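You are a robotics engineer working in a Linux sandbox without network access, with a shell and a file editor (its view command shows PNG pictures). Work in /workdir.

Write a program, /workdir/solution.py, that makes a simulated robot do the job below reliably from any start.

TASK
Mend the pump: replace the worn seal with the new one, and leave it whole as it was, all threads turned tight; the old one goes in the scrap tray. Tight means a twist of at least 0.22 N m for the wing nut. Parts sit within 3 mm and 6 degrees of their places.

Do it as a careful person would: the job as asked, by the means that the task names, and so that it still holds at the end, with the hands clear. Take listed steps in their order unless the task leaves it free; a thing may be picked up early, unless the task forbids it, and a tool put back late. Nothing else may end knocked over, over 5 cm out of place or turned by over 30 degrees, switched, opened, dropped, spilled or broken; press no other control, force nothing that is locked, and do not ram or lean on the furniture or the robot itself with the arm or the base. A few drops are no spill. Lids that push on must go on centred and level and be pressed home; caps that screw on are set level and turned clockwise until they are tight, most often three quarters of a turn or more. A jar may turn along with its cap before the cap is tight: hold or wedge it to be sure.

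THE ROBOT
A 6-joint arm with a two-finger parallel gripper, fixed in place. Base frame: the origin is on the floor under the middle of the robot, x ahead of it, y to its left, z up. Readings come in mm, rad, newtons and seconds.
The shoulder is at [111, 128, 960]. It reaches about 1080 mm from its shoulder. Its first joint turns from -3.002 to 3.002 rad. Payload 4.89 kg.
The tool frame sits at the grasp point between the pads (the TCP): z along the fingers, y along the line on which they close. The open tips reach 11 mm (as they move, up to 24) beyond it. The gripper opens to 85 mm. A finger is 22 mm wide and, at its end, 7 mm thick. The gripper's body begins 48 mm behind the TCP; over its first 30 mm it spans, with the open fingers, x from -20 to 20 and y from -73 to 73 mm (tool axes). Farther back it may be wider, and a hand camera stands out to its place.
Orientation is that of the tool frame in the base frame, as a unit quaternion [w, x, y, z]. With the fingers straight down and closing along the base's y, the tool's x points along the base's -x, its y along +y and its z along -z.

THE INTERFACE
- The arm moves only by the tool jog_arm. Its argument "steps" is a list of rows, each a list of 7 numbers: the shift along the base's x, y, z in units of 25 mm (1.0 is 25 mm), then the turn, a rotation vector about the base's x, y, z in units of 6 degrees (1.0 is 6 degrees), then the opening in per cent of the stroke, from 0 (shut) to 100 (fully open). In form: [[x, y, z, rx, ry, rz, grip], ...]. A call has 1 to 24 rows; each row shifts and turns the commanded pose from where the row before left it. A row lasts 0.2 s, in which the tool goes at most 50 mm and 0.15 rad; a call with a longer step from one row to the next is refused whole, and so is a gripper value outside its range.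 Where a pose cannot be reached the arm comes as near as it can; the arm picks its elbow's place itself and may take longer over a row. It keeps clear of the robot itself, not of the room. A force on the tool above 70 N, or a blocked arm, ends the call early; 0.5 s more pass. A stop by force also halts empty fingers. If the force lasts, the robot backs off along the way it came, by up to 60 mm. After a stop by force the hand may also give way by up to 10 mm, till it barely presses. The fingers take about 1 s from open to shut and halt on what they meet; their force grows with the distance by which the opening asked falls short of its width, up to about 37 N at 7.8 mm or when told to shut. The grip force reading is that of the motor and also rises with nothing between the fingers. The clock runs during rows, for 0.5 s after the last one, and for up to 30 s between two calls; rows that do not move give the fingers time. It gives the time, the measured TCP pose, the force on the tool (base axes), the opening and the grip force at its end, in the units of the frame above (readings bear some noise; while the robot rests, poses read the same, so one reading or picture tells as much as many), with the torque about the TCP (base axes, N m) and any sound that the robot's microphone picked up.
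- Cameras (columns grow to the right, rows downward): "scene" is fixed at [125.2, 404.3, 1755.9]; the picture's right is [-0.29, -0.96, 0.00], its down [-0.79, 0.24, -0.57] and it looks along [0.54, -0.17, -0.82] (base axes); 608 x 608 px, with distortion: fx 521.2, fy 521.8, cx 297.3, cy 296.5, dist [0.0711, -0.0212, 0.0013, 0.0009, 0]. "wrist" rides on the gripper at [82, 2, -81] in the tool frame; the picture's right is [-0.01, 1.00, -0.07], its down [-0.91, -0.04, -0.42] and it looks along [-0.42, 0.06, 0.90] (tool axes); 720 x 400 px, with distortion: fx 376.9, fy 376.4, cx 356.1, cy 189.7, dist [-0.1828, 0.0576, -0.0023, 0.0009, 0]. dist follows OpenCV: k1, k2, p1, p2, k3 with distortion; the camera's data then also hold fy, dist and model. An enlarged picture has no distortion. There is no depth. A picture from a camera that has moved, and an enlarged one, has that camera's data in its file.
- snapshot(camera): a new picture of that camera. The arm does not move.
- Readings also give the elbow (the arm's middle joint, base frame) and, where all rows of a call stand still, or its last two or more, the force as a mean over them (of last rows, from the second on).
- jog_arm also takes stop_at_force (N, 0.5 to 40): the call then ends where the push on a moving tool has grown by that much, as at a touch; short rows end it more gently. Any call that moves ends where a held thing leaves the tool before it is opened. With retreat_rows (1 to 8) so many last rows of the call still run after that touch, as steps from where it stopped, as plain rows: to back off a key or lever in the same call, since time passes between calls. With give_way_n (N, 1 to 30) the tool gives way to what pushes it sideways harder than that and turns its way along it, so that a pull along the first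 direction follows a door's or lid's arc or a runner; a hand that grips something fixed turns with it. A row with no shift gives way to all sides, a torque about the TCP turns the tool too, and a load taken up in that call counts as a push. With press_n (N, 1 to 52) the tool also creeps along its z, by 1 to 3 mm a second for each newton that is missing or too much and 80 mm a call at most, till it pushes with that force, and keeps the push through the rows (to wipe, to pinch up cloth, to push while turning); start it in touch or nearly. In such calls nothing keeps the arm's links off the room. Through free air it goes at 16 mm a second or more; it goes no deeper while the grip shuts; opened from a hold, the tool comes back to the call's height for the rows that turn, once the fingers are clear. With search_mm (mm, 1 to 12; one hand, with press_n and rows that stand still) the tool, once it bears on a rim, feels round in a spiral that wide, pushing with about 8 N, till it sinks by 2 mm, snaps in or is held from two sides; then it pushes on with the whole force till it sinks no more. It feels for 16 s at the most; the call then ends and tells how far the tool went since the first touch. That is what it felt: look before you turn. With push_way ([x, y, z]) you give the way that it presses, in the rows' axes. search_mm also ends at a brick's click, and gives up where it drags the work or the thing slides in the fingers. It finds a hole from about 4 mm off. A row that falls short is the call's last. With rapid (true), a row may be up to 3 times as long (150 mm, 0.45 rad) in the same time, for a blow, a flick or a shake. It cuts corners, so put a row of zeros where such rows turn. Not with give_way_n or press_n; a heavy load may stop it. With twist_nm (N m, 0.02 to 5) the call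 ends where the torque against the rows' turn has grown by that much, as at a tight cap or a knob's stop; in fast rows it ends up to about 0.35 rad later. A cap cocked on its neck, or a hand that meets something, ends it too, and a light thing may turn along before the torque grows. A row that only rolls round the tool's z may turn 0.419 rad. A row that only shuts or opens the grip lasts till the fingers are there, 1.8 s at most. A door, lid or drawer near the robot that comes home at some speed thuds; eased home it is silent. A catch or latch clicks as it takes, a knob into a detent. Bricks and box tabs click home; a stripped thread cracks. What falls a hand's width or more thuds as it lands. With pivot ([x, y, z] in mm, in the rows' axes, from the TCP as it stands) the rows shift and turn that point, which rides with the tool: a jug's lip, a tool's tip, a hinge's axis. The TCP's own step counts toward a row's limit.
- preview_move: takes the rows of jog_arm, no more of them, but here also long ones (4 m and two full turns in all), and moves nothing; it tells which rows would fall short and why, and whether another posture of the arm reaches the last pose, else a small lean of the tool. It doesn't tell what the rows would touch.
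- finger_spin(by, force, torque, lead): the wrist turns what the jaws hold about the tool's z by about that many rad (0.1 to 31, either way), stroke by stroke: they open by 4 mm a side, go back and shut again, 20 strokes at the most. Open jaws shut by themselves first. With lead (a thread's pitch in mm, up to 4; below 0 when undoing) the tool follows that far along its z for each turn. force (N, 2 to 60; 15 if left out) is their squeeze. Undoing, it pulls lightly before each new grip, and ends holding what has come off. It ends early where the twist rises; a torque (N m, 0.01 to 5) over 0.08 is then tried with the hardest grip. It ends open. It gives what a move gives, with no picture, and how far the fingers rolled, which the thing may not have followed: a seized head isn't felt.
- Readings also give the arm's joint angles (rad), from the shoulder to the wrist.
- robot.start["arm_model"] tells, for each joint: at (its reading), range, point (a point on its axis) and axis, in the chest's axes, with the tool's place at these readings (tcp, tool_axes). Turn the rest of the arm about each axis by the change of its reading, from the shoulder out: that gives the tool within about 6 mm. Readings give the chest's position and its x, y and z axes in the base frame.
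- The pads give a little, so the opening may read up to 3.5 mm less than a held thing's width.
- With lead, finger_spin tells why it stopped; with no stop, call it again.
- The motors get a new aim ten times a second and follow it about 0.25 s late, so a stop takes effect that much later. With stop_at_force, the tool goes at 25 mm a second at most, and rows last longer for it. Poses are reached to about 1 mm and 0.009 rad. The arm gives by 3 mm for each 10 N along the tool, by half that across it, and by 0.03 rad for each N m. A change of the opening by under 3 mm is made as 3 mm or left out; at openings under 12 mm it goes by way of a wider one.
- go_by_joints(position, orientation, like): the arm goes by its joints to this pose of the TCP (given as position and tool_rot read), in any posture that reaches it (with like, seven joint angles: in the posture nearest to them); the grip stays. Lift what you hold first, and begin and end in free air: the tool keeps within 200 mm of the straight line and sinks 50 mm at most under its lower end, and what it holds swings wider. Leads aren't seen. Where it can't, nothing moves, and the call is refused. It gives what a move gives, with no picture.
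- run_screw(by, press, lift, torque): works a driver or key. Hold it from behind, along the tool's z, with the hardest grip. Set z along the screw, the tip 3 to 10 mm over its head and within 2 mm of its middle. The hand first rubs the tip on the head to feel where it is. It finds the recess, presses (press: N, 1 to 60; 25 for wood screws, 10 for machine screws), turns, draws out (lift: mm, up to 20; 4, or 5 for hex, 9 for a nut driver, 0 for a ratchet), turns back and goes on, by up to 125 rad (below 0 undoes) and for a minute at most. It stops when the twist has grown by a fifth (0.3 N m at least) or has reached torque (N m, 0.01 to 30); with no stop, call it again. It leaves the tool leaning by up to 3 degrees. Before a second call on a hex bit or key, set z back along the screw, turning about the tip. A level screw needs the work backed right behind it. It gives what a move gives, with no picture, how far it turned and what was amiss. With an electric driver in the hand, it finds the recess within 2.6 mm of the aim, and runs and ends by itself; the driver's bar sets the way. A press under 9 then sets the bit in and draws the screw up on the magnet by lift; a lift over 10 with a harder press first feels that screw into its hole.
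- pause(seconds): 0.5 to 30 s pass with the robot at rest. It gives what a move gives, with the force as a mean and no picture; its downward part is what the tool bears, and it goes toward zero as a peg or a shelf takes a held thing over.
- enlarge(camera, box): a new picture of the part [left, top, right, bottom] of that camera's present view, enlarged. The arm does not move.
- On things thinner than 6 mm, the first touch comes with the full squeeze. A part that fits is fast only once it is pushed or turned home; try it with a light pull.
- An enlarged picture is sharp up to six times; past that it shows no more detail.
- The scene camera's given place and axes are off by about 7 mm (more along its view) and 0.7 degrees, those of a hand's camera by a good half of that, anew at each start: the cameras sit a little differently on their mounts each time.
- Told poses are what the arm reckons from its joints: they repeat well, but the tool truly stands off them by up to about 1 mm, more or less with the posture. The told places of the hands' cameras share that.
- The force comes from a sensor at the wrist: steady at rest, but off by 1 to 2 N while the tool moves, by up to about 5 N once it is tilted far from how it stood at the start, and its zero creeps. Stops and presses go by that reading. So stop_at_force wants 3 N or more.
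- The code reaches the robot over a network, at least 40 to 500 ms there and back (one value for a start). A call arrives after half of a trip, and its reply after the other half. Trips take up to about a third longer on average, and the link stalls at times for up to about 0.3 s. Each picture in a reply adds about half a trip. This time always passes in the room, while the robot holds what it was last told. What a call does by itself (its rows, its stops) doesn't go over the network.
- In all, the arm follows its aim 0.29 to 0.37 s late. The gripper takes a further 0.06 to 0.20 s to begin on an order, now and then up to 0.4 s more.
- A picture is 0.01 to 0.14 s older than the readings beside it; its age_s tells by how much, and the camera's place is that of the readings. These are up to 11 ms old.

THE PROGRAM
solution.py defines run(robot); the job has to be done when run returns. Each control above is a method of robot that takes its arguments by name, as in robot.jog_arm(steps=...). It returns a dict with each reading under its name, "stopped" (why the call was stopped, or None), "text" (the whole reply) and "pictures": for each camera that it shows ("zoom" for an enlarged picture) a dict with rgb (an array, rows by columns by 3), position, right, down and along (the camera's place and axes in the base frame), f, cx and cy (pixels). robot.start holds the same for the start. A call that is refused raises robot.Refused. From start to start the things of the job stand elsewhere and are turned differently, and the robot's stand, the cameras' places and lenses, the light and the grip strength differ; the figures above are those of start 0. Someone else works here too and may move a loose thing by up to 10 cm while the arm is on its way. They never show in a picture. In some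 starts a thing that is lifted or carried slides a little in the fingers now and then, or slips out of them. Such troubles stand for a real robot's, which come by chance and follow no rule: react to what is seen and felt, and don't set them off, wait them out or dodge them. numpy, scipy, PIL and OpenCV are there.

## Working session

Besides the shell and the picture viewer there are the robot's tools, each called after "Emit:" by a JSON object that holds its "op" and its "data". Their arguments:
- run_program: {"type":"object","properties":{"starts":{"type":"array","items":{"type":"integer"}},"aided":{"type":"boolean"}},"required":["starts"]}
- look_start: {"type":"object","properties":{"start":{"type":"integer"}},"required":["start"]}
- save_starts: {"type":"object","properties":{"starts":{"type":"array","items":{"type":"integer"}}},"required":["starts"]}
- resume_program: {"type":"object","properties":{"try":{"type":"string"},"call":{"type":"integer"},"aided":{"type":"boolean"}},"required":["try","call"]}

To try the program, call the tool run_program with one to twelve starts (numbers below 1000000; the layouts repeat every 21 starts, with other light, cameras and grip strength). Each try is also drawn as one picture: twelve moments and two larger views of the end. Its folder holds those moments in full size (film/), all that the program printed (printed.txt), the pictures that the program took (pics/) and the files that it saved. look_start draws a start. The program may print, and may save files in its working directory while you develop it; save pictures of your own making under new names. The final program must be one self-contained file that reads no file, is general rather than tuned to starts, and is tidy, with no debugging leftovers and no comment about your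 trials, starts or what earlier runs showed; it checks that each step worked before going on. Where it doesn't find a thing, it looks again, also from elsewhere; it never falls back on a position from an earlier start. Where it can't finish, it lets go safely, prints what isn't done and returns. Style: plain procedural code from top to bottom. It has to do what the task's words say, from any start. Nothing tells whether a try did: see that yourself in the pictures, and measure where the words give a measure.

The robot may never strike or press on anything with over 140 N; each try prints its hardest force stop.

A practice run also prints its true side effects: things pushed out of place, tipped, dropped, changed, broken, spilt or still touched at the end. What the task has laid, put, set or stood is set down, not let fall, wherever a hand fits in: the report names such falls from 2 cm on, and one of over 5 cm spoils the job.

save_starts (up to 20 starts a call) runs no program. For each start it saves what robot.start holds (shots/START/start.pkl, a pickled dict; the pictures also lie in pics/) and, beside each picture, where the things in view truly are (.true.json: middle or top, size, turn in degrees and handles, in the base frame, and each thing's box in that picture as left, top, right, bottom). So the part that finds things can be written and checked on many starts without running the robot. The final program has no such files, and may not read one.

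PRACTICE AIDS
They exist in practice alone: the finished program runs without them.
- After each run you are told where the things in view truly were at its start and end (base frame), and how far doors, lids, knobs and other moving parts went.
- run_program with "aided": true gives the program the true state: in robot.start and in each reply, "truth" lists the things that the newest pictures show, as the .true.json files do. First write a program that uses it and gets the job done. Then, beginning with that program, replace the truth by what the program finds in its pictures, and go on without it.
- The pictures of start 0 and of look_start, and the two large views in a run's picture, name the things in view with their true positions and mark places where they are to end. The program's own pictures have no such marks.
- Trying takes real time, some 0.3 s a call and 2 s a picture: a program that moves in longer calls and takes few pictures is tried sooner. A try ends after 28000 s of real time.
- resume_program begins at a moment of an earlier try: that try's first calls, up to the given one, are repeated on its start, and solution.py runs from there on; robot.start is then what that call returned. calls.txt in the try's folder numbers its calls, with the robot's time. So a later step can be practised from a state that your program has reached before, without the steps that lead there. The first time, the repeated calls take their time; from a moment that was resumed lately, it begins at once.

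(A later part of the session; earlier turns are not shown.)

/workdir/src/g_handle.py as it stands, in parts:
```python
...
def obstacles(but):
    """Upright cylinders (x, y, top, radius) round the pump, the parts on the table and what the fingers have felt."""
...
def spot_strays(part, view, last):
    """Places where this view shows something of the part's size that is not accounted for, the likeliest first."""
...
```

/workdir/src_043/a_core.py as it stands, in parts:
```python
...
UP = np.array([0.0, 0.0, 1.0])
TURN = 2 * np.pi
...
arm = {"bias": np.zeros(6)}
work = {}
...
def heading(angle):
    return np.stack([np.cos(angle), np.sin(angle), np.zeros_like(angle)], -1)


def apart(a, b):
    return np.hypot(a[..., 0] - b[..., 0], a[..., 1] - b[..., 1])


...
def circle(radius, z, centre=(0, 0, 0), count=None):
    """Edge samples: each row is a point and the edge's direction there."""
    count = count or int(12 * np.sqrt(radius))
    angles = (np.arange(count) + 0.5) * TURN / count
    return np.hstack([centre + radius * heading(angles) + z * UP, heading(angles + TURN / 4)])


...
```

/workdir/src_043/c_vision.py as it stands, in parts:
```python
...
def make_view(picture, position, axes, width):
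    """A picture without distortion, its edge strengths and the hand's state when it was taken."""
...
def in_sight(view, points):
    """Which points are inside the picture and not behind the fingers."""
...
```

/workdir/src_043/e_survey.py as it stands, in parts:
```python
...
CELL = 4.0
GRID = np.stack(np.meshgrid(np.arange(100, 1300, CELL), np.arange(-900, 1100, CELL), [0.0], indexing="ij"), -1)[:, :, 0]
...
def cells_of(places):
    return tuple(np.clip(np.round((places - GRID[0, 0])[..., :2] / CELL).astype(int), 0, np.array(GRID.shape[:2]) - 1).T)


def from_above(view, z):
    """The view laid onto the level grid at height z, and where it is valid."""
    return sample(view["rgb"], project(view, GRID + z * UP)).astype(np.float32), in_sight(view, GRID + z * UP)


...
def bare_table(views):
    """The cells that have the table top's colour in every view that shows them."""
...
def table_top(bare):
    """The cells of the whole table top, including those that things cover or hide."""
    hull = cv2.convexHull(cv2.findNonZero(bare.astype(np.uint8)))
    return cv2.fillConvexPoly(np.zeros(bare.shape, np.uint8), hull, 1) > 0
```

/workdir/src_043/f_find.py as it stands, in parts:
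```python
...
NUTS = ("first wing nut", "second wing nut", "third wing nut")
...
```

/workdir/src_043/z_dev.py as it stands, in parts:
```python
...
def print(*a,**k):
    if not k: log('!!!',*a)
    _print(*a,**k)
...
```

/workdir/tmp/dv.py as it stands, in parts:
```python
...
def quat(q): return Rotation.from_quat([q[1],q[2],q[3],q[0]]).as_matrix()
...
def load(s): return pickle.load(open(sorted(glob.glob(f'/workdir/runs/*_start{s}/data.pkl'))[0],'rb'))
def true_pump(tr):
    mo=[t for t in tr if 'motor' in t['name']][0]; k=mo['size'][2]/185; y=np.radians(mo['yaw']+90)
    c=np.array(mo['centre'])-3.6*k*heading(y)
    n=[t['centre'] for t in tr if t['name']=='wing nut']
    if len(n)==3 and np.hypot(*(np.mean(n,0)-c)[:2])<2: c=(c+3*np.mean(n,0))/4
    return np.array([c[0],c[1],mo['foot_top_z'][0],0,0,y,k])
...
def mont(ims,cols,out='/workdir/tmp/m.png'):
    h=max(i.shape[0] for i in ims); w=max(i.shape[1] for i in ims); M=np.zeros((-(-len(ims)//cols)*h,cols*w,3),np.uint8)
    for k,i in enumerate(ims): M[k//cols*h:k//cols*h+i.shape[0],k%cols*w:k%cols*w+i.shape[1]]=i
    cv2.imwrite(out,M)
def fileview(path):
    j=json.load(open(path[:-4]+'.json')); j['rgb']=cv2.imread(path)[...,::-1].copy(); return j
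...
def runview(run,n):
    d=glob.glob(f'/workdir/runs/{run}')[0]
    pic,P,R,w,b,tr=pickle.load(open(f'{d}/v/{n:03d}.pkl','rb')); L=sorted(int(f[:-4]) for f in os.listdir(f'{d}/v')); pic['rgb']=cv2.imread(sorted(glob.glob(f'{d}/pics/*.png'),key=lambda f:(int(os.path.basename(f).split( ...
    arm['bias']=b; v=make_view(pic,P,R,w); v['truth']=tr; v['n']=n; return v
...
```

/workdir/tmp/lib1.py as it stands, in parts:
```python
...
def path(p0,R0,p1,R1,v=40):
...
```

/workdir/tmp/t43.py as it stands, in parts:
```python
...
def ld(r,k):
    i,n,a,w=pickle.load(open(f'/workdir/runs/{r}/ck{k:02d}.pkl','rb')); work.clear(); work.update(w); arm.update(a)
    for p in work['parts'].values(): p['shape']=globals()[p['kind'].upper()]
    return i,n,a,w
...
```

View /workdir/tmp/m.png

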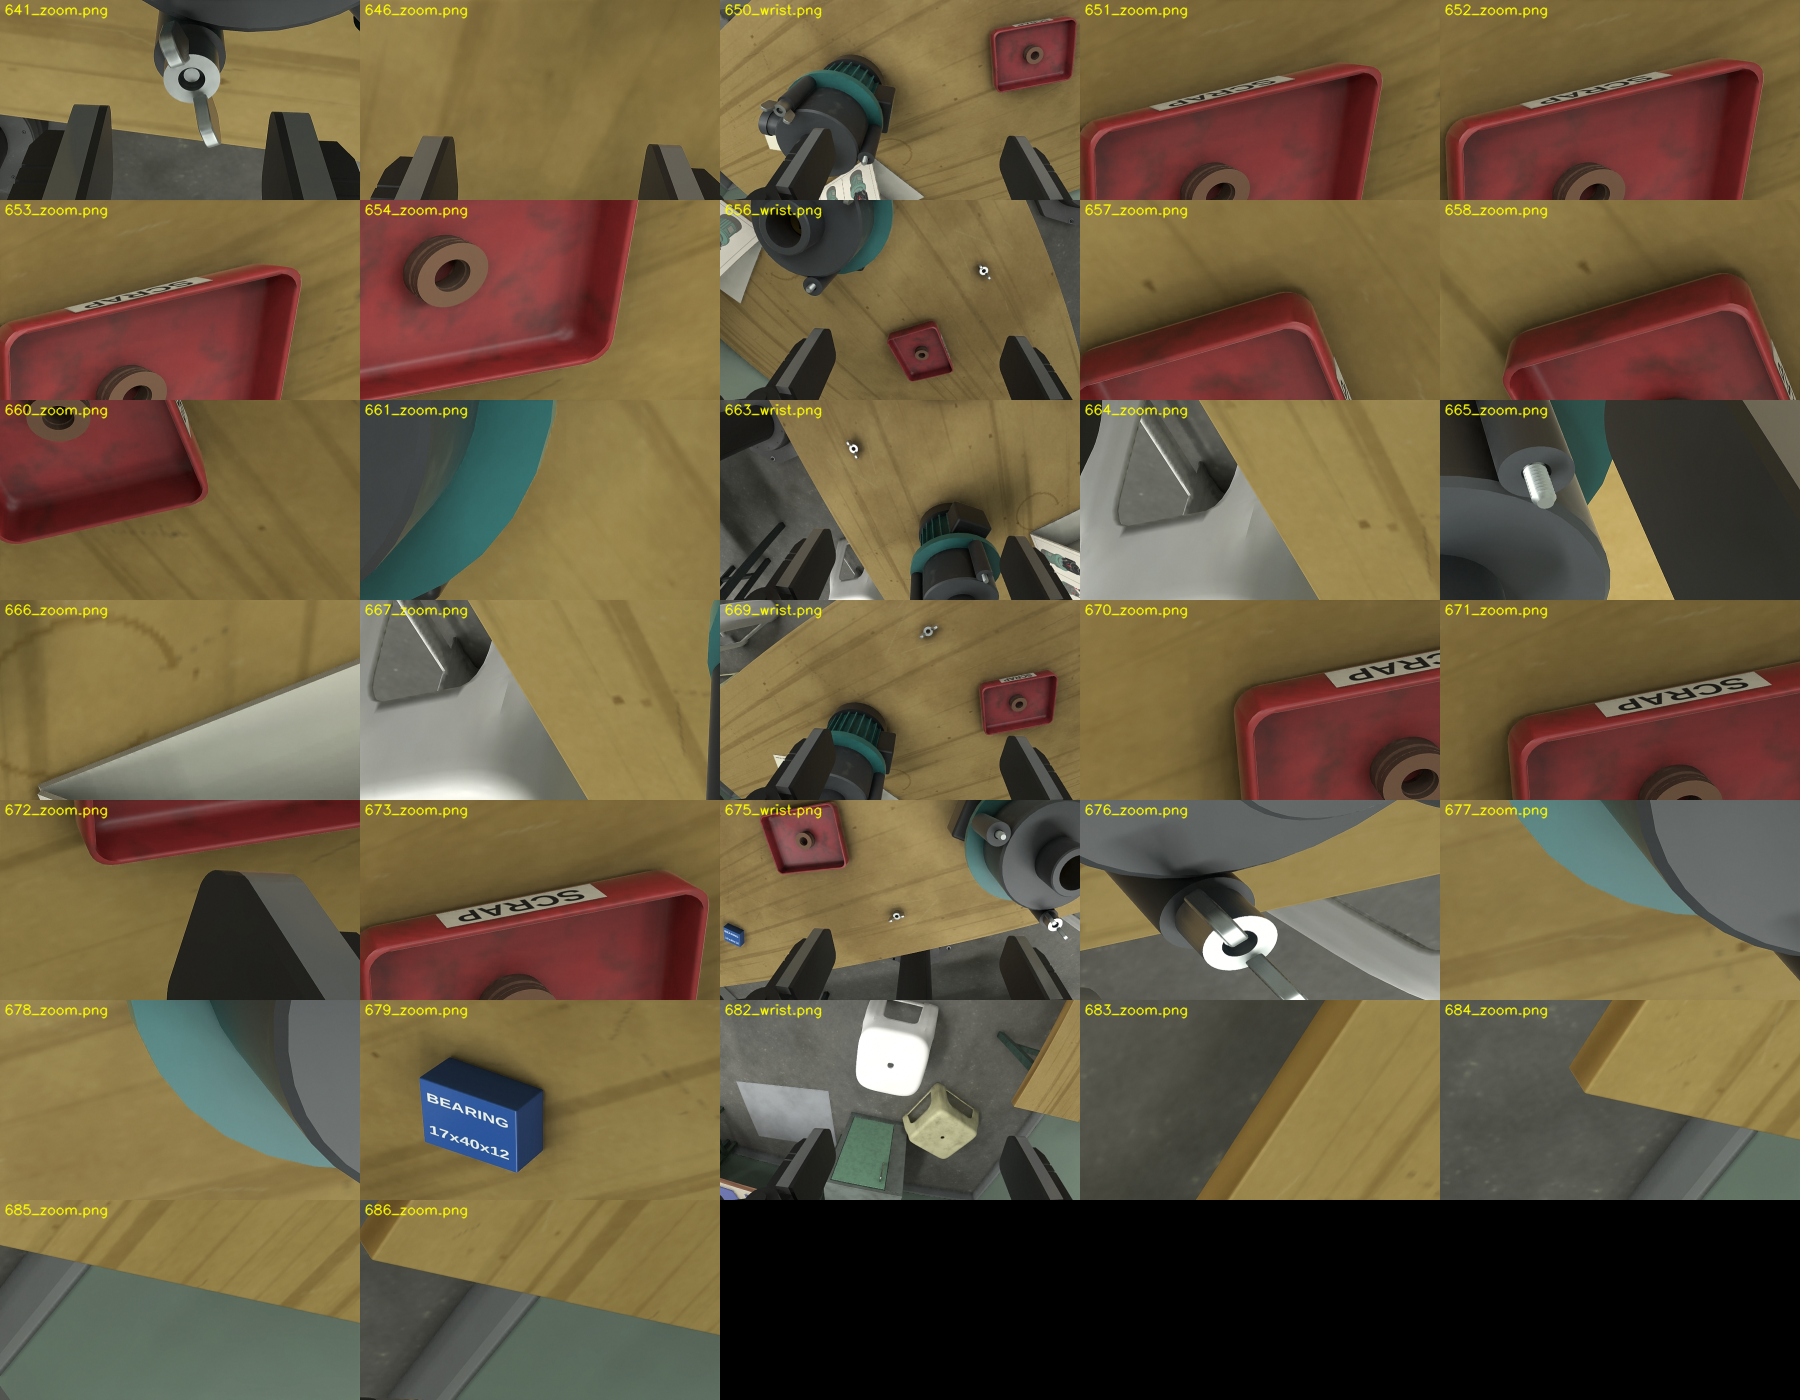

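```bash
cd /workdir && sed -n 1,140p src/a_core.py; grep -n "def snapshot" -A25 src/d_motion.py; ls runs/043_start112/pics | grep wrist.png | sort -n | head -12
```

```text
"""Replaces the shaft seal of a pool pump.

The hand camera finds the pump, the scrap tray and the new seal by matching their edges and colours. The wing nuts,
casing, impeller and spring are stood on the bare table, the worn seal goes in the tray, the new one is pressed home
and the pump is put together again. STEPS at the end lists this order. A step whose check fails raises RuntimeError
and is tried afresh from where things then are.

Units are mm, rad, N and N m, in the robot's base frame.
"""
import itertools

import cv2
import numpy as np
from scipy import ndimage
from scipy.spatial.transform import Rotation

UP = np.array([0.0, 0.0, 1.0])
TURN = 2 * np.pi

# What is known of the arm (readings, commanded pose, camera error) and of the work.
arm = {"bias": np.zeros(6)}
work = {}


# ---------------------------------------------------------------- geometry

def unit(v):
    return np.asarray(v, float) / np.linalg.norm(v, axis=-1, keepdims=True)


def rot(vector):
    return Rotation.from_rotvec(vector).as_matrix()


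def rotvec(matrix):
    return Rotation.from_matrix(matrix).as_rotvec()


def heading(angle):
    return np.stack([np.cos(angle), np.sin(angle), np.zeros_like(angle)], -1)


def apart(a, b):
    return np.hypot(a[..., 0] - b[..., 0], a[..., 1] - b[..., 1])


def axes_of(pose):
    """A part's pose is [x, y, z of its foot, tilt about x, tilt about y, yaw, scale]."""
    return rot([pose[3], pose[4], 0]) @ rot(UP * pose[5])


def placed(pose, points):
    return pose[:3] + pose[6] * np.asarray(points, float) @ axes_of(pose).T


def tip_depth(width):
    """How far the finger tips reach beyond the TCP at this opening."""
    return np.sqrt(57.15 ** 2 - (width / 2 - 6.3) ** 2) - 33.05


# ---------------------------------------------------------------- shapes

def circle(radius, z, centre=(0, 0, 0), count=None):
    """Edge samples: each row is a point and the edge's direction there."""
    count = count or int(12 * np.sqrt(radius))
    angles = (np.arange(count) + 0.5) * TURN / count
    return np.hstack([centre + radius * heading(angles) + z * UP, heading(angles + TURN / 4)])


def line(corners, spacing=1.5):
    rows = []
    for a, b in zip(np.array(corners[:-1], float), np.array(corners[1:], float)):
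        count = max(1, round(np.linalg.norm(b - a) / spacing))
        rows += [[*(a + (b - a) * (i + 0.5) / count), *unit(b - a)] for i in range(count)]
    return np.array(rows)


def rectangle(length, width, z, spacing):
    return line([(i * length / 2, j * width / 2, z) for i, j in ((1, 1), (-1, 1), (-1, -1), (1, -1), (1, 1))], spacing)


def tube(inner, outer, low, high, centre=(0, 0, 0)):
    """An upright solid that hides the edges behind it."""
    return centre[0], centre[1], inner, outer, low, high

198:def snapshot():
199-    picture = arm["robot"].snapshot(camera="wrist")["pictures"]["wrist"]
200-    return make_view(picture, arm["position"], arm["axes"], arm["width"])
201-
202-
203-def close_up(point, radius):
204-    """An enlarged picture of the ball of that radius round the point."""
205-    lens = arm["lens"]
206-    local = arm["mount_axes"] @ ((point - arm["position"]) @ arm["axes"] - arm["mount"])
207-    flat = local[:2] / local[2]
208-    size = np.array(np.shape(lens["rgb"])[1::-1])
209-    middle = np.array([lens["cx"], lens["cy"]]) + lens["f"] * flat * (1 + lens.get("dist", [0])[0] * min(flat @ flat, 1))
210-    half = np.clip(radius * lens["f"] / local[2], size[1] / 10, size[1] / 2 - 1)
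211-    middle = np.clip(middle, half, size - half)
212-    reply = arm["robot"].enlarge(camera="wrist", box=[int(v) for v in (*(middle - half), *(middle + half))])
213-    return make_view(reply["pictures"]["zoom"], arm["position"], arm["axes"], arm["width"])
214-
000_wrist.png
003_wrist.png
006_wrist.png
008_wrist.png
010_wrist.png
013_wrist.png
015_wrist.png
036_wrist.png
038_wrist.png
041_wrist.png
043_wrist.png
046_wrist.png
```

```bash
cd /workdir && cat src/d_motion.py; cat src/z_dev.py
```

```text
# ---------------------------------------------------------------- the arm

SHOULDER = np.array([60.0, 0.0, 960.0])
REACH, ROLL_LIMIT, FULL_OPENING = 814.0, 3.02, 85.0
# The arm gives by this many mm for each newton along the tool.
GIVE = 0.3
# Balls (x, y, z, radius) round the hand and its camera, in the tool's axes.
HAND_BALLS = np.array([(0, side * y, z, r) for side in (1, -1) for y, z, r in ((26, 8, 13), (40, -25, 20), (48, -62, 24))]
                      + [(0, 0, z, 44) for z in (-100, -145, -190, -235, -270)] + [(80, 0, -92, 34)], float)


def arm_plane(position, along):
    """For a tool pose: how far the arm is stretched, its plane's normal, and the tool's x at roll 0."""
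    wrist = position - 242 * along - SHOULDER
    swing = np.arctan2(wrist[1], wrist[0]) - np.arcsin(134 / max(np.hypot(*wrist[:2]), 135))
    normal = heading(swing + TURN / 4)
    inward = unit(np.cross(normal, along))
    return np.linalg.norm(wrist + 100 * inward - 134 * normal), normal, inward


def roll_of(position, axes):
    inward = arm_plane(position, axes[:, 2])[2]
    return np.arctan2(np.cross(inward, axes[:, 0]) @ axes[:, 2], inward @ axes[:, 0])


def rolled(position, along, roll):
    x = rot(along * roll) @ arm_plane(position, along)[2]
    return np.column_stack([x, np.cross(along, x), along])


def pointing_down(yaw):
    return np.column_stack([heading(yaw), heading(yaw - TURN / 4), -UP])


def within_reach(position, axes):
    """These axes, leant outward just enough for the arm to reach the position."""
    for _ in range(400):
        stretch, normal, _ = arm_plane(position, axes[:, 2])
        if stretch <= REACH:
            break
        axes = rot(-0.003 * normal) @ axes
    return axes


def at_roll(position, roll):
    return rolled(position, within_reach(position, pointing_down(0.0))[:, 2], roll)


def arm_balls(position, axes):
    _, normal, inward = arm_plane(position, axes[:, 2])
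    wrist = position - 242 * axes[:, 2]
    joint = wrist + 100 * inward - 127 * normal
    links = [wrist + a * inward + b * normal for a, b in ((50, 0), (100, 0), (125, 0), (100, -45), (100, -90))]
    links += [joint - 20 * normal] + [joint + d * unit(SHOULDER - joint) for d in range(0, 300, 45)]
    return (np.vstack([position + HAND_BALLS[:, :3] @ axes.T, links]),
            np.append(HAND_BALLS[:, 3], np.full(len(links), 44)))


def note(reply):
    w, x, y, z = reply["tool_rot"]
    arm.update(position=np.array(reply["position"], float), axes=Rotation.from_quat([x, y, z, w]).as_matrix(),
               force=np.array(reply.get("mean force", reply["contact_force"]), float),
               torque=np.array(reply["wrist_torque"], float), width=reply["width"],
               roll=reply["joint angles"][6], stopped=reply.get("stopped"))


def wake(robot):
    note(robot.start)
    lens = robot.start["pictures"]["wrist"]
    arm.update(robot=robot, aim=arm["position"], aim_axes=arm["axes"], opening=FULL_OPENING, bias=np.zeros(6),
               knocks=0, lens=lens, mount=(np.array(lens["position"]) - arm["position"]) @ arm["axes"],
               mount_axes=np.array([lens["right"], lens["down"], lens["along"]]) @ arm["axes"])


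def row(shift=(0, 0, 0), turn=(0, 0, 0), opening=None):
    if opening is not None:
        arm["opening"] = opening
    return [*map(float, np.divide(shift, 25)), *map(float, np.degrees(turn) / 6),
            float(100 * arm["opening"] / FULL_OPENING)]


def held_part():
    return next((part for part in work.get("parts", {}).values() if part["place"] == "hand"), None)


def jog(rows, **options):
    """Runs the rows, keeping track of the commanded pose and of the grip. False if something stopped them."""
    for first in range(0, len(rows), 24):
        note(arm["robot"].jog_arm(steps=rows[first:first + 24], **options))
        for step in rows[first:first + 24]:
            arm["aim"] = arm["aim"] + 25 * np.array(step[:3])
            arm["aim_axes"] = rot(6 * np.radians(step[3:6])) @ arm["aim_axes"]
        # The joints stick a little, so the next move makes up for only a part of a small error.
        error = arm["position"] - arm["aim"]
        arm["aim"] = arm["position"] - np.clip(0.75 * error, -1, 1)
        arm["aim_axes"] = rot(-np.clip(0.75 * rotvec(arm["axes"] @ arm["aim_axes"].T), -0.008, 0.008)) @ arm["axes"]
        if arm["stopped"]:
            arm["aim"][2] = arm["position"][2]
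        elif "press_n" in options:
            arm["aim"][2] = arm["position"][2] - GIVE * options["press_n"]
        elif abs(error[2]) > 1.5:
            sprung = 1 + 1.6 * GIVE * abs(arm["force"][2])
            arm["aim"][2] = arm["position"][2] - np.clip(error[2], -sprung, sprung)
        part = held_part()
        if part and arm["width"] < 1.5:
            part["place"], part["pose"] = "lost", held_pose(part)
            raise RuntimeError(f"the {part['name']} slipped out of the fingers")
        if arm["stopped"]:
            return False
    return True


def rows_between(start, start_axes, end, end_axes, pace=40):
    """Rows along a straight line, pace mm each at most, that keep the wrist's roll inside its range."""
    rolls = roll_of(start, start_axes), roll_of(end, end_axes)
    count = max(int(np.ceil(np.linalg.norm(end - start) / pace)), int(abs(rolls[1] - rolls[0]) / 0.2), 1)
    while True:
        frames = [rolled(start + (end - start) * t, unit(start_axes[:, 2] * (1 - t) + end_axes[:, 2] * t),
                         rolls[0] * (1 - t) + rolls[1] * t) for t in np.linspace(0, 1, count + 1)]
        turns = [rotvec(b @ a.T) for a, b in zip(frames, frames[1:])]
        if np.linalg.norm(turns, axis=1).max() < 0.148:
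            return [row((end - start) / count, turn) for turn in turns]
        count += 1


def roll_rows(angle, along, pace=0.41, shift=(0, 0, 0)):
    count = max(int(np.ceil(abs(angle) / pace)), 1)
    return [row(np.divide(shift, count), along * angle / count)] * count


def reaches(position, axes, pace, **options):
    """Moves along a straight line. False if the tool met something on the way."""
    for _ in range(3):
        if jog(rows_between(arm["aim"], arm["aim_axes"], position, within_reach(position, axes), pace), **options):
            return True
        if "left the tool" not in arm["stopped"]:
            break
    return False


def move(position, axes=None, pace=40):
    if not reaches(position, arm["aim_axes"] if axes is None else axes, pace):
        arm["knocks"] += 1
        raise RuntimeError(f"the arm was stopped ({arm['stopped']})")


def touches(position, axes, pace, force):
    """Feels its way toward the pose. True if it met that much force on the way."""
    met = not reaches(position, axes, pace, stop_at_force=force)
    if met and "blocked" in arm["stopped"]:
        arm["knocks"] += 1
        raise RuntimeError(f"the arm was stopped ({arm['stopped']})")
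    return met


def rise(height, pace=40):
    move(arm["aim"] + height * UP, pace=pace)


def settle(position, axes, tolerance=0.35):
    """Moves there and corrects until the measured place is right."""
    for _ in range(3):
        move(position, axes)
        if apart(arm["position"], position) < tolerance and abs(arm["position"][2] - position[2]) < 2 * tolerance:
            break


def set_opening(opening):
    jog([row(opening=opening)])


def backed_off(position, axes):
    """For a hand low beside the pump, the place back along the tool from which the way up clears the flange."""
    if position[2] > work["table"] + 120 or apart(position, work["pump"]) > 135:
        return position
    return position - 45 / max(np.hypot(*axes[:2, 2]), 0.35) * axes[:, 2]


def draw_back():
    clear = backed_off(arm["aim"], arm["aim_axes"])
    if clear[2] > arm["aim"][2]:
        move(clear, pace=10)


def travel(position, axes, hanging=25):
    """Goes up, across above everything on the table, and down. What the hand holds hangs that far below the TCP."""
    height = max(work["top"] + hanging + 22, position[2])
    if apart(arm["aim"], position) > 15 or np.linalg.norm(rotvec(axes @ arm["aim_axes"].T)) > 0.35:
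        draw_back()
        if arm["aim"][2] < height - 8:
            move(np.append(arm["aim"][:2], min(height, work["top"] + hanging + 22)))
        if height > position[2]:
            move(np.append(position[:2], height), axes)
    move(position, axes)


def snapshot():
    picture = arm["robot"].snapshot(camera="wrist")["pictures"]["wrist"]
    return make_view(picture, arm["position"], arm["axes"], arm["width"])


def close_up(point, radius):
    """An enlarged picture of the ball of that radius round the point."""
    lens = arm["lens"]
    local = arm["mount_axes"] @ ((point - arm["position"]) @ arm["axes"] - arm["mount"])
    flat = local[:2] / local[2]
    size = np.array(np.shape(lens["rgb"])[1::-1])
    middle = np.array([lens["cx"], lens["cy"]]) + lens["f"] * flat * (1 + lens.get("dist", [0])[0] * min(flat @ flat, 1))
    half = np.clip(radius * lens["f"] / local[2], size[1] / 10, size[1] / 2 - 1)
    middle = np.clip(middle, half, size - half)
    reply = arm["robot"].enlarge(camera="wrist", box=[int(v) for v in (*(middle - half), *(middle + half))])
    return make_view(reply["pictures"]["zoom"], arm["position"], arm["axes"], arm["width"])


# ================================================================ DEV HARNESS
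import pickle, time, sys, traceback, os, inspect
np.set_printoptions(precision=2,suppress=True,linewidth=220)
DEV={'n':0,'t0':time.time(),'truth':[],'clock':0,'k':0}
def log(*a):
    with open('log.txt','a') as f: print('%4d %4.0f'%(DEV['n'],DEV['clock']),*a,file=f)
def _who():
    return '<'.join([f.function for f in inspect.stack(0)[2:9] if f.function not in ('call','jog','<lambda>','run','_w','<listcomp>','<genexpr>')][:3])
class Spy:
    def __init__(s,r): s.r=r; s.start=r.start; s.Refused=r.Refused
    def __getattr__(s,name):
        def call(**k):
            r=getattr(s.r,name)(**k); DEV['n']+=1; DEV['clock']=r.get('clock',DEV['clock'])
            if r.get('truth'): DEV['truth']=r['truth']
            if 'position' in r:
                SK=('clock','position','tool_rot','contact_force','wrist_torque','width','grasp_force','joint angles','elbow','chest','mean force','joints allow')
                q=r['tool_rot']; R=Rotation.from_quat([q[1],q[2],q[3],q[0]]).as_matrix()
                log(_who(),np.array(r['position']),'ln %.1f rl %.2f'%(np.degrees(np.arccos(min(1,-R[2,2]))),r['joint angles'][6]),'F',r.get('mean force',r['contact_force']),'T',r['wrist_torque'],'w',r['width'],' '.join(l[:150] for l in r['text'].split('\n') if not l.startswith(SK)))
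            return r
        return call
_mv=make_view
def make_view(picture,position,axes,width):
    v=_mv(picture,position,axes,width); v['n']=DEV['n']; os.makedirs('v',exist_ok=True)
    pickle.dump((dict(picture,rgb=None),position,axes,width,arm['bias'].copy(),DEV['truth']),open('v/%03d.pkl'%DEV['n'],'wb')); return v
_sup=support
def support(views,shape,pose,tolerance=0.5):
    s=_sup(views,shape,pose,tolerance); name=[k for k,v in globals().items() if v is shape and k.isupper()] or ['SEAL']
    log('  SEE',_who(),name[0],[v['n'] for v in views],pose[:3],np.degrees(pose[3:6]),'k %.3f sup %.2f'%(pose[6],s))
    with open('sees.pkl','ab') as f: pickle.dump((views[-1]['n'],name[0],shape,pose.copy(),s),f)
    return s
def checkpoint(i):
    pickle.dump((i,DEV['n'],{k:v for k,v in arm.items() if k!='robot'},work),open('ck%02d.pkl'%i,'wb'))
    log('=== CHECKPOINT',i,'call',DEV['n'],'rt %.0f'%(time.time()-DEV['t0']),STEPS[i][0] if i<len(STEPS) else 'end')
def restore(robot):
    f=open('/workdir/tmp/resume.txt').read().strip(); best=pickle.load(open(f,'rb'))
    i,DEV['n'],a,w=best; arm.update(a,robot=robot); work.update(w); note(robot.start); log('restored',f)
    if arm['aim'] is None: arm.update(aim=arm['position'],aim_axes=arm['axes'])
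    for p in work['parts'].values(): p['shape']=globals()[p['kind'].upper()]
    return i
def tr(part,near=None):
    key={'nut':'wing nut','seal':part['name']}.get(part['kind'],part['kind']); near=part['pose'] if near is None else near
    c=[t for t in DEV['truth'] if key in t['name'] and 'goal' not in t['name'] and 'centre' in t]
    if not c: return None
    t=min(c,key=lambda t:apart(np.array(t['centre']),near)); return (t['centre'],t.get('yaw'),t.get('tilt'),t.get('foot_top_z',[0])[0])
_lih=look_in_hand
def look_in_hand(part,**k):
    r=_lih(part,**k); o,a=part['hold']; log('  HOLD',part['name'],r,o,np.degrees(a[:2,2]),'est',held_pose(part)[:3],'true',tr(part,held_pose(part))); return r
_touch=touches
def touches(p,a,pace,force):
    r=_touch(p,a,pace,force); h=held_part()
    if h and apart(p,seat_of(h))<15: log('  SINK',h['name'],r,force,(held_pose(h)-seat_of(h))[:3],'entry %.1f'%entry_of(h))
    return r
_fop=find_on_pump
def find_on_pump(part,*a):
    r=_fop(part,*a); log('  ONPUMP',part['name'],r,(part['pose']-seat_of(part))[:3],tr(part)); return r
_tight=tighten
def tighten(nut):
    r=_tight(nut); log('  TIGHT',nut['name'],'%.2f'%(arm['torque'][2]-arm['rest'][1]),'est %.1f'%(nut['pose'][2]-seat_of(nut)[2])); return r
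_print=print
def print(*a,**k):
    if not k: log('!!!',*a)
    _print(*a,**k)
_attempt=attempt
def attempt(label,*a):
    i=[s[0] for s in STEPS].index(label) if label in [s[0] for s in STEPS] else len(STEPS)
    if i<DEV.get('first',0): return True
    if i>DEV.get('first',0): checkpoint(i)
    if i==1: log('pump',work['pump'],'bias',arm['bias'][:3],np.degrees(arm['bias'][3:]),'tray',work['tray'])
    return _attempt(label,*a)
_wake=wake
def wake(robot):
    if 'arm_model' in robot.start and robot.start['clock']<1: _wake(robot)
    else: DEV['first']=restore(robot)
_run=run
def run(robot):
    try: _run(Spy(robot))
    except Exception:
        log(traceback.format_exc()); print(traceback.format_exc()[-150:])
_cert=certainty
def certainty(view,shape,pose):
    s=_cert(view,shape,pose); name=[k for k,v in globals().items() if v is shape and k.isupper()]
    if inspect.stack(0)[1].function!='<lambda>':
        log('  CERT',name[0],view['n'],pose[:3],'tilt %.0f cert %.2f'%(np.degrees(np.hypot(*pose[3:5])),s))
        with open('sees.pkl','ab') as f: pickle.dump((view['n'],name[0],shape,pose.copy(),s),f)
    return s
_rf=recognise_fallen
def recognise_fallen(part,place,reach):
    r=_rf(part,place,reach)
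    if r: log('!!! found',part['name'],under(part),'%.0f'%np.degrees(np.hypot(*part['pose'][3:5])),tr(part))
    return r
```

Emit:
{"op": "save_starts", "data": {"starts": [112]}}

```text
shots/112: start.pkl, pics/000_scene.true.json, pics/000_wrist.true.json
```

```bash
cd /workdir && cat > tmp/t52.py <<'E'
exec(open('/workdir/tmp/dv.py').read())
S=pickle.load(open('/workdir/shots/112/start.pkl','rb'))
L=S['pictures']['wrist']; R0=quat(S['tool_rot']); mount=(np.array(L['position'])-S['position'])@R0; MA=np.array([L['right'],L['down'],L['along']])@R0
d='/workdir/runs/043_start112/pics/'
def view(n):
    j=fileview(glob.glob(d+'%03d_*.png'%n)[-1]); A=np.array([j['right'],j['down'],j['along']]); R=A.T@MA
    return make_view(j,np.array(j['position'])-R@mount,R,85.)
tr=json.load(open('/workdir/shots/112/pics/000_scene.true.json'))
tr=tr if isinstance(tr,list) else tr['things']
work['pump']=true_pump(tr); work['table']=work['pump'][2]; work['tray']=np.array([676,460,749.])
print(work['pump'])
if __name__=='__main__':
    out=[]
    for ns in ((3,6,8,10,13,15),(3,6,8,10,13,15,36,38,41,43,46,48)):
        vs=[view(n) for n in ns]
        bare=bare_table(vs); bench=table_top(bare); c=cells_of(np.array([598,275,0.])); print(bare[c],bench[c])
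        cnt=sum(from_above(v,work['table'])[1].astype(int) for v in vs); print('count',cnt[c])
        im=sum(from_above(v,work['table'])[0]*from_above(v,work['table'])[1][...,None] for v in vs)/np.maximum(cnt,1)[...,None]
        im=im[...,::-1].astype(np.uint8).copy()
        for m,col in ((bare,(0,255,0)),(bench,(255,0,255))):
            cv2.drawContours(im,cv2.findContours(m.astype(np.uint8),cv2.RETR_LIST,cv2.CHAIN_APPROX_NONE)[0],-1,col,1)
        cv2.circle(im,(int(c[1]),int(c[0])),4,(0,0,255),1)
        out.append(cv2.resize(im,None,fx=1.6,fy=1.6))
    mont(out,2)
E
ls runs/043_start112/pics | grep wrist.png | sort -n | head -14 | tail -3; python3 tmp/t52.py
```

```text
046_wrist.png
048_wrist.png
312_wrist.png
[804.79 193.39 745.     0.     0.     1.62   0.95]
False True
count 1
False True
count 1
```

View /workdir/tmp/m.png

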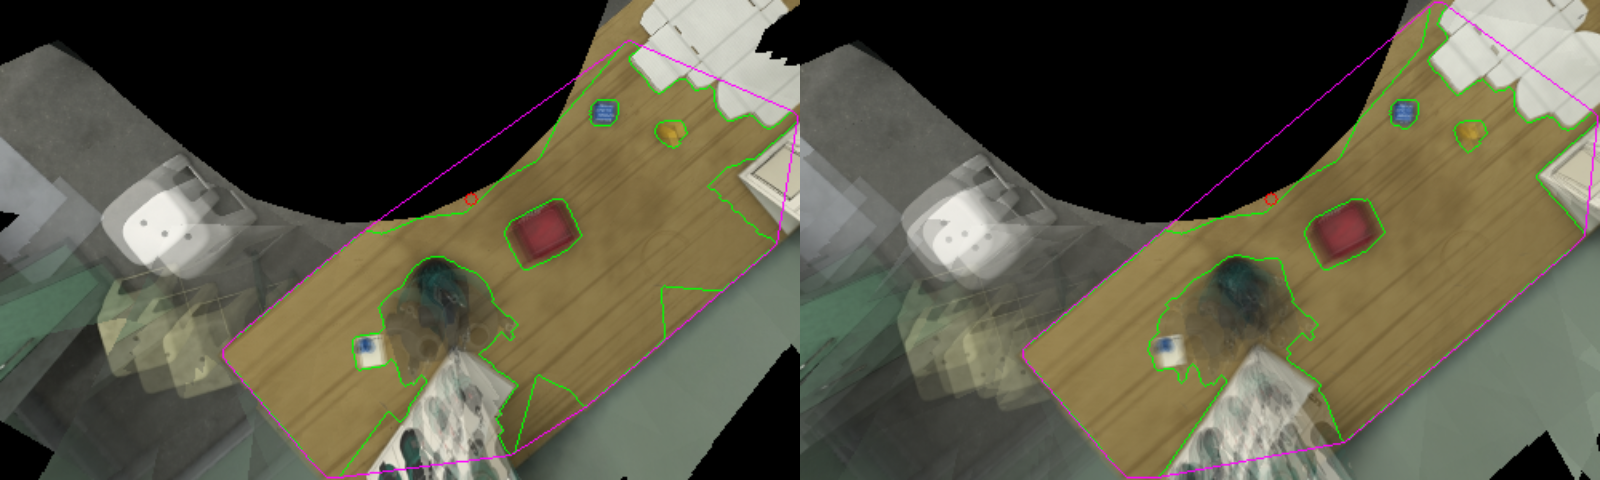

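```bash
cd /workdir && cat > tmp/t53.py <<'E'
__name__='x'
exec(open('/workdir/tmp/t52.py').read())
exec(open('/workdir/tmp/t43.py').read().split('\n',1)[1])
P,T=work['pump'].copy(),work['tray'].copy()
ld('039_start91',14); print([(p['name'],p['place']) for p in work['parts'].values()])
work.update(pump=P,table=P[2],tray=T); arm['bias']=np.zeros(6)
work['parts']['worn seal']['pose'][:3]=T
for n in NUTS: work['parts'][n]['place']='pump'
vs=[view(n) for n in (3,6,8,10,13,15,36,38,41,43,46,48)]
work['bare']=bare_table(vs); work['bench']=table_top(work['bare'])
nut=work['parts']['first wing nut']; nut['place']='lost'
last=view(650)['hand'][0]; print('last',last)
for n in (656,663,669,675):
    pl=spot_strays(nut,view(n),last); print(n,[i for i,p in enumerate(pl) if apart(p,np.array([598,275]))<16],len(pl))
E
python3 tmp/t53.py; grep -l '!!! found' runs/*/log.txt | wc -l; ls -d runs/03[4-9]_* runs/04[0-2]_* | wc -l; nproc; free -g | head -2; sed -n 1,128p src/f_find.py
```

```text
[804.79 193.39 745.     0.     0.     1.62   0.95]
[('first wing nut', 'loose'), ('second wing nut', 'loose'), ('third wing nut', 'pump'), ('casing', 'pump'), ('impeller', 'pump'), ('spring', 'pump'), ('worn seal', 'tray'), ('new seal', 'pump')]
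last [ 696.37  282.64 1008.41]
656 [6] 10
663 [2] 10
669 [] 10
675 [5] 10
60
42
2
               total        used        free      shared  buff/cache   available
Mem:               3           0           3           0           0           3


# ---------------------------------------------------------------- finding the work

NUTS = ("first wing nut", "second wing nut", "third wing nut")


def new_part(name, kind, shape, width, tips, radius, height, pin=(0, 0, 0)):
    """width is where the fingers grip it, tips how far above its foot they end, pin its shaft or stud."""
    scale = work["pump"][6]
    part = {"name": name, "kind": kind, "shape": shape, "width": width * scale, "tips": tips * scale,
            "radius": radius * scale, "height": height * scale, "pin": np.array(pin, float), "place": "pump", "felt": []}
    part["pose"] = seat_of(part)
    work["parts"][name] = part
    return part


def seat_of(part):
    """The pose of a part that is home on the pump."""
    return np.append(placed(work["pump"], part["pin"] + SEAT[part["kind"]] * UP), work["pump"][3:])


def entry_of(part):
    """How far above its seat a part's foot meets the top of its shaft or stud."""
    return ((STUD_TOP if part["kind"] in ("casing", "nut") else SHAFT_TOP) - SEAT[part["kind"]]) * work["pump"][6]


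def turned(pose, angle):
    return pose + angle * (np.arange(7) == 5)


def raised(pose, height):
    return pose + height * (np.arange(7) == 2)


def circle_pump(pose):
    """Looks at the pump from all round. Gives the views and the pose that each suggests, or None if it is not there."""
    views, poses = [], []
    for roll, offset in ((0, (60, 0, -105)), (-2.6, (10, 0, -60)), (-1.3, (5, 20, -55)), (0, (0, -20, -50)),
                         (1.3, (15, 10, -60)), (2.6, (5, -10, -50))):
        position = placed(pose, INLET_TOP * UP) + rolled(pose[:3], -UP, 0) @ offset
        move(position, at_roll(position, roll))
        views.append(close_up(placed(pose, 160 * UP), 90))
        seen = search(views[-1:], WHOLE_PUMP, [pose], 24, 1.2)
        if support(views[-1:], WHOLE_PUMP, fit(views[-1:], WHOLE_PUMP, seen, [9, 9, 15, 0, 0, 0, 0], 3), 0.5) < 0.42:
            return None
        poses.append(seen)
    return views, poses


def calibrate(views, poses):
    """Solves for the pump's pose and for how the camera really sits on the hand."""
    equations, values = [np.diag([0.01, 0.01, 0.02, 0.2, 0.2, 0.2])], [np.zeros(6)]
    for view, pose in zip(views, poses):
        ray = unit(placed(pose, 190 * UP) - view["eye"])
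        across = np.eye(3) - np.outer(ray, ray)
        equations.append(np.hstack([across, -across @ view["axes"].T]))
        values.append(across @ (pose - poses[0])[:3])
    solution = np.linalg.lstsq(np.vstack(equations), np.concatenate(values), rcond=None)[0]
    bias, trials = arm["bias"] + np.append(solution[3:], np.zeros(3)), []
    for change in (-0.06, -0.03, 0, 0.03, 0.06):
        arm["bias"] = bias
        pose = poses[0] + [*(solution[:3] - 190 * change * UP), 0, 0, 0, change]
        pose = fit(views, WHOLE_PUMP, pose, [1, 1, 3, 0, 0, 0, 0.01], 2, [1, 1, 1, 0.001, 0.001, 0.001])
        pose = fit(views, WHOLE_PUMP, pose, [5, 5, 5, 0, 0, 0, 0.05], 0.8, [4, 4, 4, 0.008, 0.008, 0.008])
        trials.append((support(views, WHOLE_PUMP, pose, 0.25), pose, arm["bias"]))
    match, pose, arm["bias"] = max(trials, key=lambda trial: trial[0])
    return pose if match > 0.6 else None


def stud_marks(nut_heights):
    """What shows of the three studs above the casing: a nut's hub at its height, or (for None) the bare stud."""
    edges = [BARE_STUD["edges"] if height is None else np.vstack([circle(r, 11 + height) for r in (7.35, 3.35)])
             for height in nut_heights]
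    return {"edges": np.vstack([rows + [*(stud + SEAT["nut"] * UP), 0, 0, 0] for rows, stud in zip(edges, STUDS)]),
            "solids": WHOLE_PUMP["solids"][:2]}


def best_yaw(views, marks, pose):
    """The pump's pose, turned by up to a sixth of a turn so that these marks match."""
    pose = search(views, marks, [turned(pose, a) for a in np.arange(-TURN / 6, TURN / 6, 0.015)], 0, 1.0)
    pose[5] = fit(views, marks, pose, [0.3, 0.3, 1, 0, 0, 0.05, 0], 1.2)[5]
    return pose


def spout_right(views, pose, height):
    """Of the pose's three turns that match the studs, the one with the grey spout where it is seen."""
    spout = np.array([[(x, y, height + 34) for x in (-58, -64, -70, -76) for y in (-8, 0, 8)]])
    choices = [turned(pose, i * TURN / 3) for i in range(3)]
    points = np.vstack([placed(choice, spout) for choice in choices])
    colour = np.hstack([np.ptp(sample(view["tone"], project(view, points)), axis=2) for view in views])
    seen = np.hstack([in_sight(view, points) for view in views])
    return choices[np.where(seen, colour, (colour * seen).max() / 2).mean(1).argmin()]


def touch_inlet(pose):
    """The height of the casing's inlet, felt with the shut finger tips."""
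    axes = at_roll(placed(pose, (INLET_TOP + 40) * UP), 1.5)
    position = placed(pose, INLET_TOP * UP) + 19 * pose[6] * axes[:, 1] - tip_depth(0) * axes[:, 2]
    arm["opening"] = 0
    move(position + 25 * UP, axes)
    set_opening(0)
    if not touches(position - 15 * UP, axes, 2, 4):
        raise RuntimeError("the pump was not felt where it was seen")
    rise(2)
    touches(arm["aim"] - 4 * UP, axes, 0.5, 3)
    height = arm["position"][2] + tip_depth(0) * arm["axes"][2, 2]
    rise(40)
    return height


def measure_pump(rough):
    """Measures the pump closely and notes its parts. False if it is not at the rough pose."""
    arm["bias"] = np.zeros(6)
    circled = circle_pump(rough)
    pose = calibrate(*circled) if circled else None
    if pose is None:
        arm["bias"] = np.zeros(6)
        return False
    views = circled[0]
    pose = spout_right(views, best_yaw(views, stud_marks([1, 1, 1]), pose), SEAT["casing"])
    error = touch_inlet(pose) - placed(pose, INLET_TOP * UP)[2]
    arm["bias"][:3] -= error * arm["mount_axes"][:, 2]
    pose = fit(views, WHOLE_PUMP, raised(pose, error), [5, 5, 0, 0, 0, 0, 0], 1, [4, 4, 4, 0.008, 0.008, 0.008])
    work.update(pump=pose, table=pose[2], top=placed(pose, INLET_TOP * UP)[2], parts={})
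    for name, stud in zip(NUTS, STUDS):
        nut = new_part(name, "nut", NUT, 14.7, 2.2, 18, 21, stud)
        guesses = [turned(raised(nut["pose"], z), a) for a in np.arange(18) * np.pi / 18 for z in (0.5, 2.5)]
```

```bash
cd /workdir && cat > tmp/t54.py <<'E'
__name__='x'
exec(open('/workdir/tmp/t43.py').read())
cases=[]
for r in sorted(os.listdir('/workdir/runs')):
    if not '034'<=r[:3]<='042' or not os.path.isdir(f'/workdir/runs/{r}/v'): continue
    cks=sorted(glob.glob(f'/workdir/runs/{r}/ck*.pkl'))
    if len(cks)<5: continue
    ck=[(pickle.load(open(f,'rb'))[1],int(f[-6:-4])) for f in cks]
    for f in sorted(glob.glob(f'/workdir/runs/{r}/v/*.pkl')):
        n=int(os.path.basename(f)[:-4]); pic,P,R,w,b,tr=pickle.load(open(f,'rb'))
        if pic.get('dist') is None or not tr or n<=ck[0][0]: continue
        k=max(c for c in ck if c[0]<n)[1]
        cases.append((r,k,n,w))
print(len(cases),len({c[0] for c in cases}),sum(c[3]>80 for c in cases))
pickle.dump(cases,open('/workdir/tmp/cases.pkl','wb'))
v=runview(*cases[0][0:3:2]); print([(t['name'],t.get('centre')) for t in v['truth']])
E
python3 tmp/t54.py
```

```text
243 37 133
[('pool pump motor', [812.0, -249.0, 832.0]), ('new seal', [769.0, -113.0, 751.0]), ('pump casing', [779.0, 96.0, 784.0]), ('wing nut', [744.0, -393.0, 754.0]), ('wing nut', [773.0, -37.0, 754.0]), ('wing nut', [785.0, -462.0, 754.0]), ('worn seal', [913.0, -50.0, 987.0]), ('tray', None), ('scrap tray', [918.0, -54.0, 757.0]), ('bearing box', [800.0, 245.0, 752.0])]
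```

```bash
cd /workdir && cat > tmp/t55.py <<'E'
__name__='x'
exec(open('/workdir/tmp/t43.py').read())
def tint_of(rgb): return np.diff(np.log(cv2.medianBlur(rgb, 3) + 10), axis=2)
def wood_of(views):
    near = apart(GRID, work["pump"]) < 220
    s=np.vstack([tint_of(rgb)[seen & near] for rgb,seen in (from_above(v,work['table']) for v in views)])
    return np.median(s[s.sum(1) < np.median(s.sum(1))], axis=0)
def feats(part,view):
    level = work["table"] + part["height"] / 2
    rgb, seen = from_above(view, level)
    for x, y, top, radius in obstacles(part):
        for share in np.linspace(0, max(top - level, 0) / (view["eye"][2] - level), 8):
            seen &= apart(GRID + share * (view["eye"] - GRID), np.array([x, y])) > 0.85 * radius
    size = min(part["radius"], 55)
    change = np.log((rgb + 10) / (cv2.medianBlur(rgb.astype(np.uint8), 2 * int(2 * size / CELL) + 1) + 10.0))
    odd = np.clip(np.abs(change.mean(2)) + 2 * np.ptp(change, axis=2) - 0.2, 0, 0.6)
    wood=np.linalg.norm(tint_of(rgb)-work['wood'],axis=2)<0.07+0.2*np.linalg.norm(work['wood'])
    return dict(odd=(odd*400).astype(np.uint8)*seen,seen=np.packbits(seen),wood=np.packbits(wood),bare=np.packbits(work['bare']),bench=np.packbits(work['bench']),size=size,kind=part['kind'],tray=work['tray'].copy(),pump=work['pump'].copy())
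if len(sys.argv)>1:
  cases=pickle.load(open('/workdir/tmp/cases.pkl','rb')); W={}; out=[]; rng=np.random.default_rng(0); seenk=set()
  for r,k,n,w in cases:
    ld(r,k)
    if 'bench' not in work: continue
    for p in work['parts'].values(): p['felt']=[]
    if r not in W:
        ns=[int(os.path.basename(f)[:-4]) for f in sorted(glob.glob(f'/workdir/runs/{r}/v/*.pkl'))[:6]]
        if ns[0]>5: continue
        W[r]=wood_of([runview(r,i) for i in ns])
    work['wood']=W[r]; v=runview(r,n); T=[t for t in v['truth'] if t.get('centre') and t['centre'][2]<work['table']+60 and 'goal' not in t['name']]
    nuts=list(NUTS); here=[]
    for p in work['parts'].values():
        if p['place']=='loose': p['place']='lost'
    for t in T:
        name=nuts.pop() if t['name']=='wing nut' else next((q for q in ('casing','impeller','spring','worn seal','new seal') if q in t['name']),None)
        if name:
            p=work['parts'][name]; p['place']='loose'; p['pose'][:3]=[*t['centre'][:2],work['table']]; here.append(p)
    for p in here:
        X=p['pose'][:3]+p['height']/2*UP
        key=(r,p['name'],tuple(np.round(X/20)),tuple(np.round(v['eye']/30)))
        if key in seenk or not in_sight(v,X+0.7*p['radius']*heading(np.arange(6.))).all(): continue
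        seenk.add(key); f=feats(p,v)
        if not np.unpackbits(f['seen']).reshape(GRID.shape[:2])[cells_of(X)]: continue
        f.update(X=X,last=X+rng.uniform(50,110)*heading(rng.uniform(0,TURN)),id=(r,n,p['name'])); out.append(f)
  pickle.dump(out,open('/workdir/tmp/feats.pkl','wb')); print(len(out))
E
time python3 tmp/t55.py go
cat > tmp/t56.py <<'E'
exec(open('/workdir/tmp/t53.py').read())
exec(open('/workdir/tmp/t55.py').read().split('\n',2)[2])
work['wood']=wood_of(vs); out=[]
for n in (656,663,669,675):
    f=feats(nut,view(n)); f.update(X=np.array([598,275,755.]),last=last,id=('112',n,'nut')); out.append(f)
pickle.dump(out,open('/workdir/tmp/feats112.pkl','wb'))
E
python3 tmp/t56.py | tail -1
```

```text
220
675 [5] 10
real	1m12.011s
user	1m8.504s
sys	0m3.674s
```

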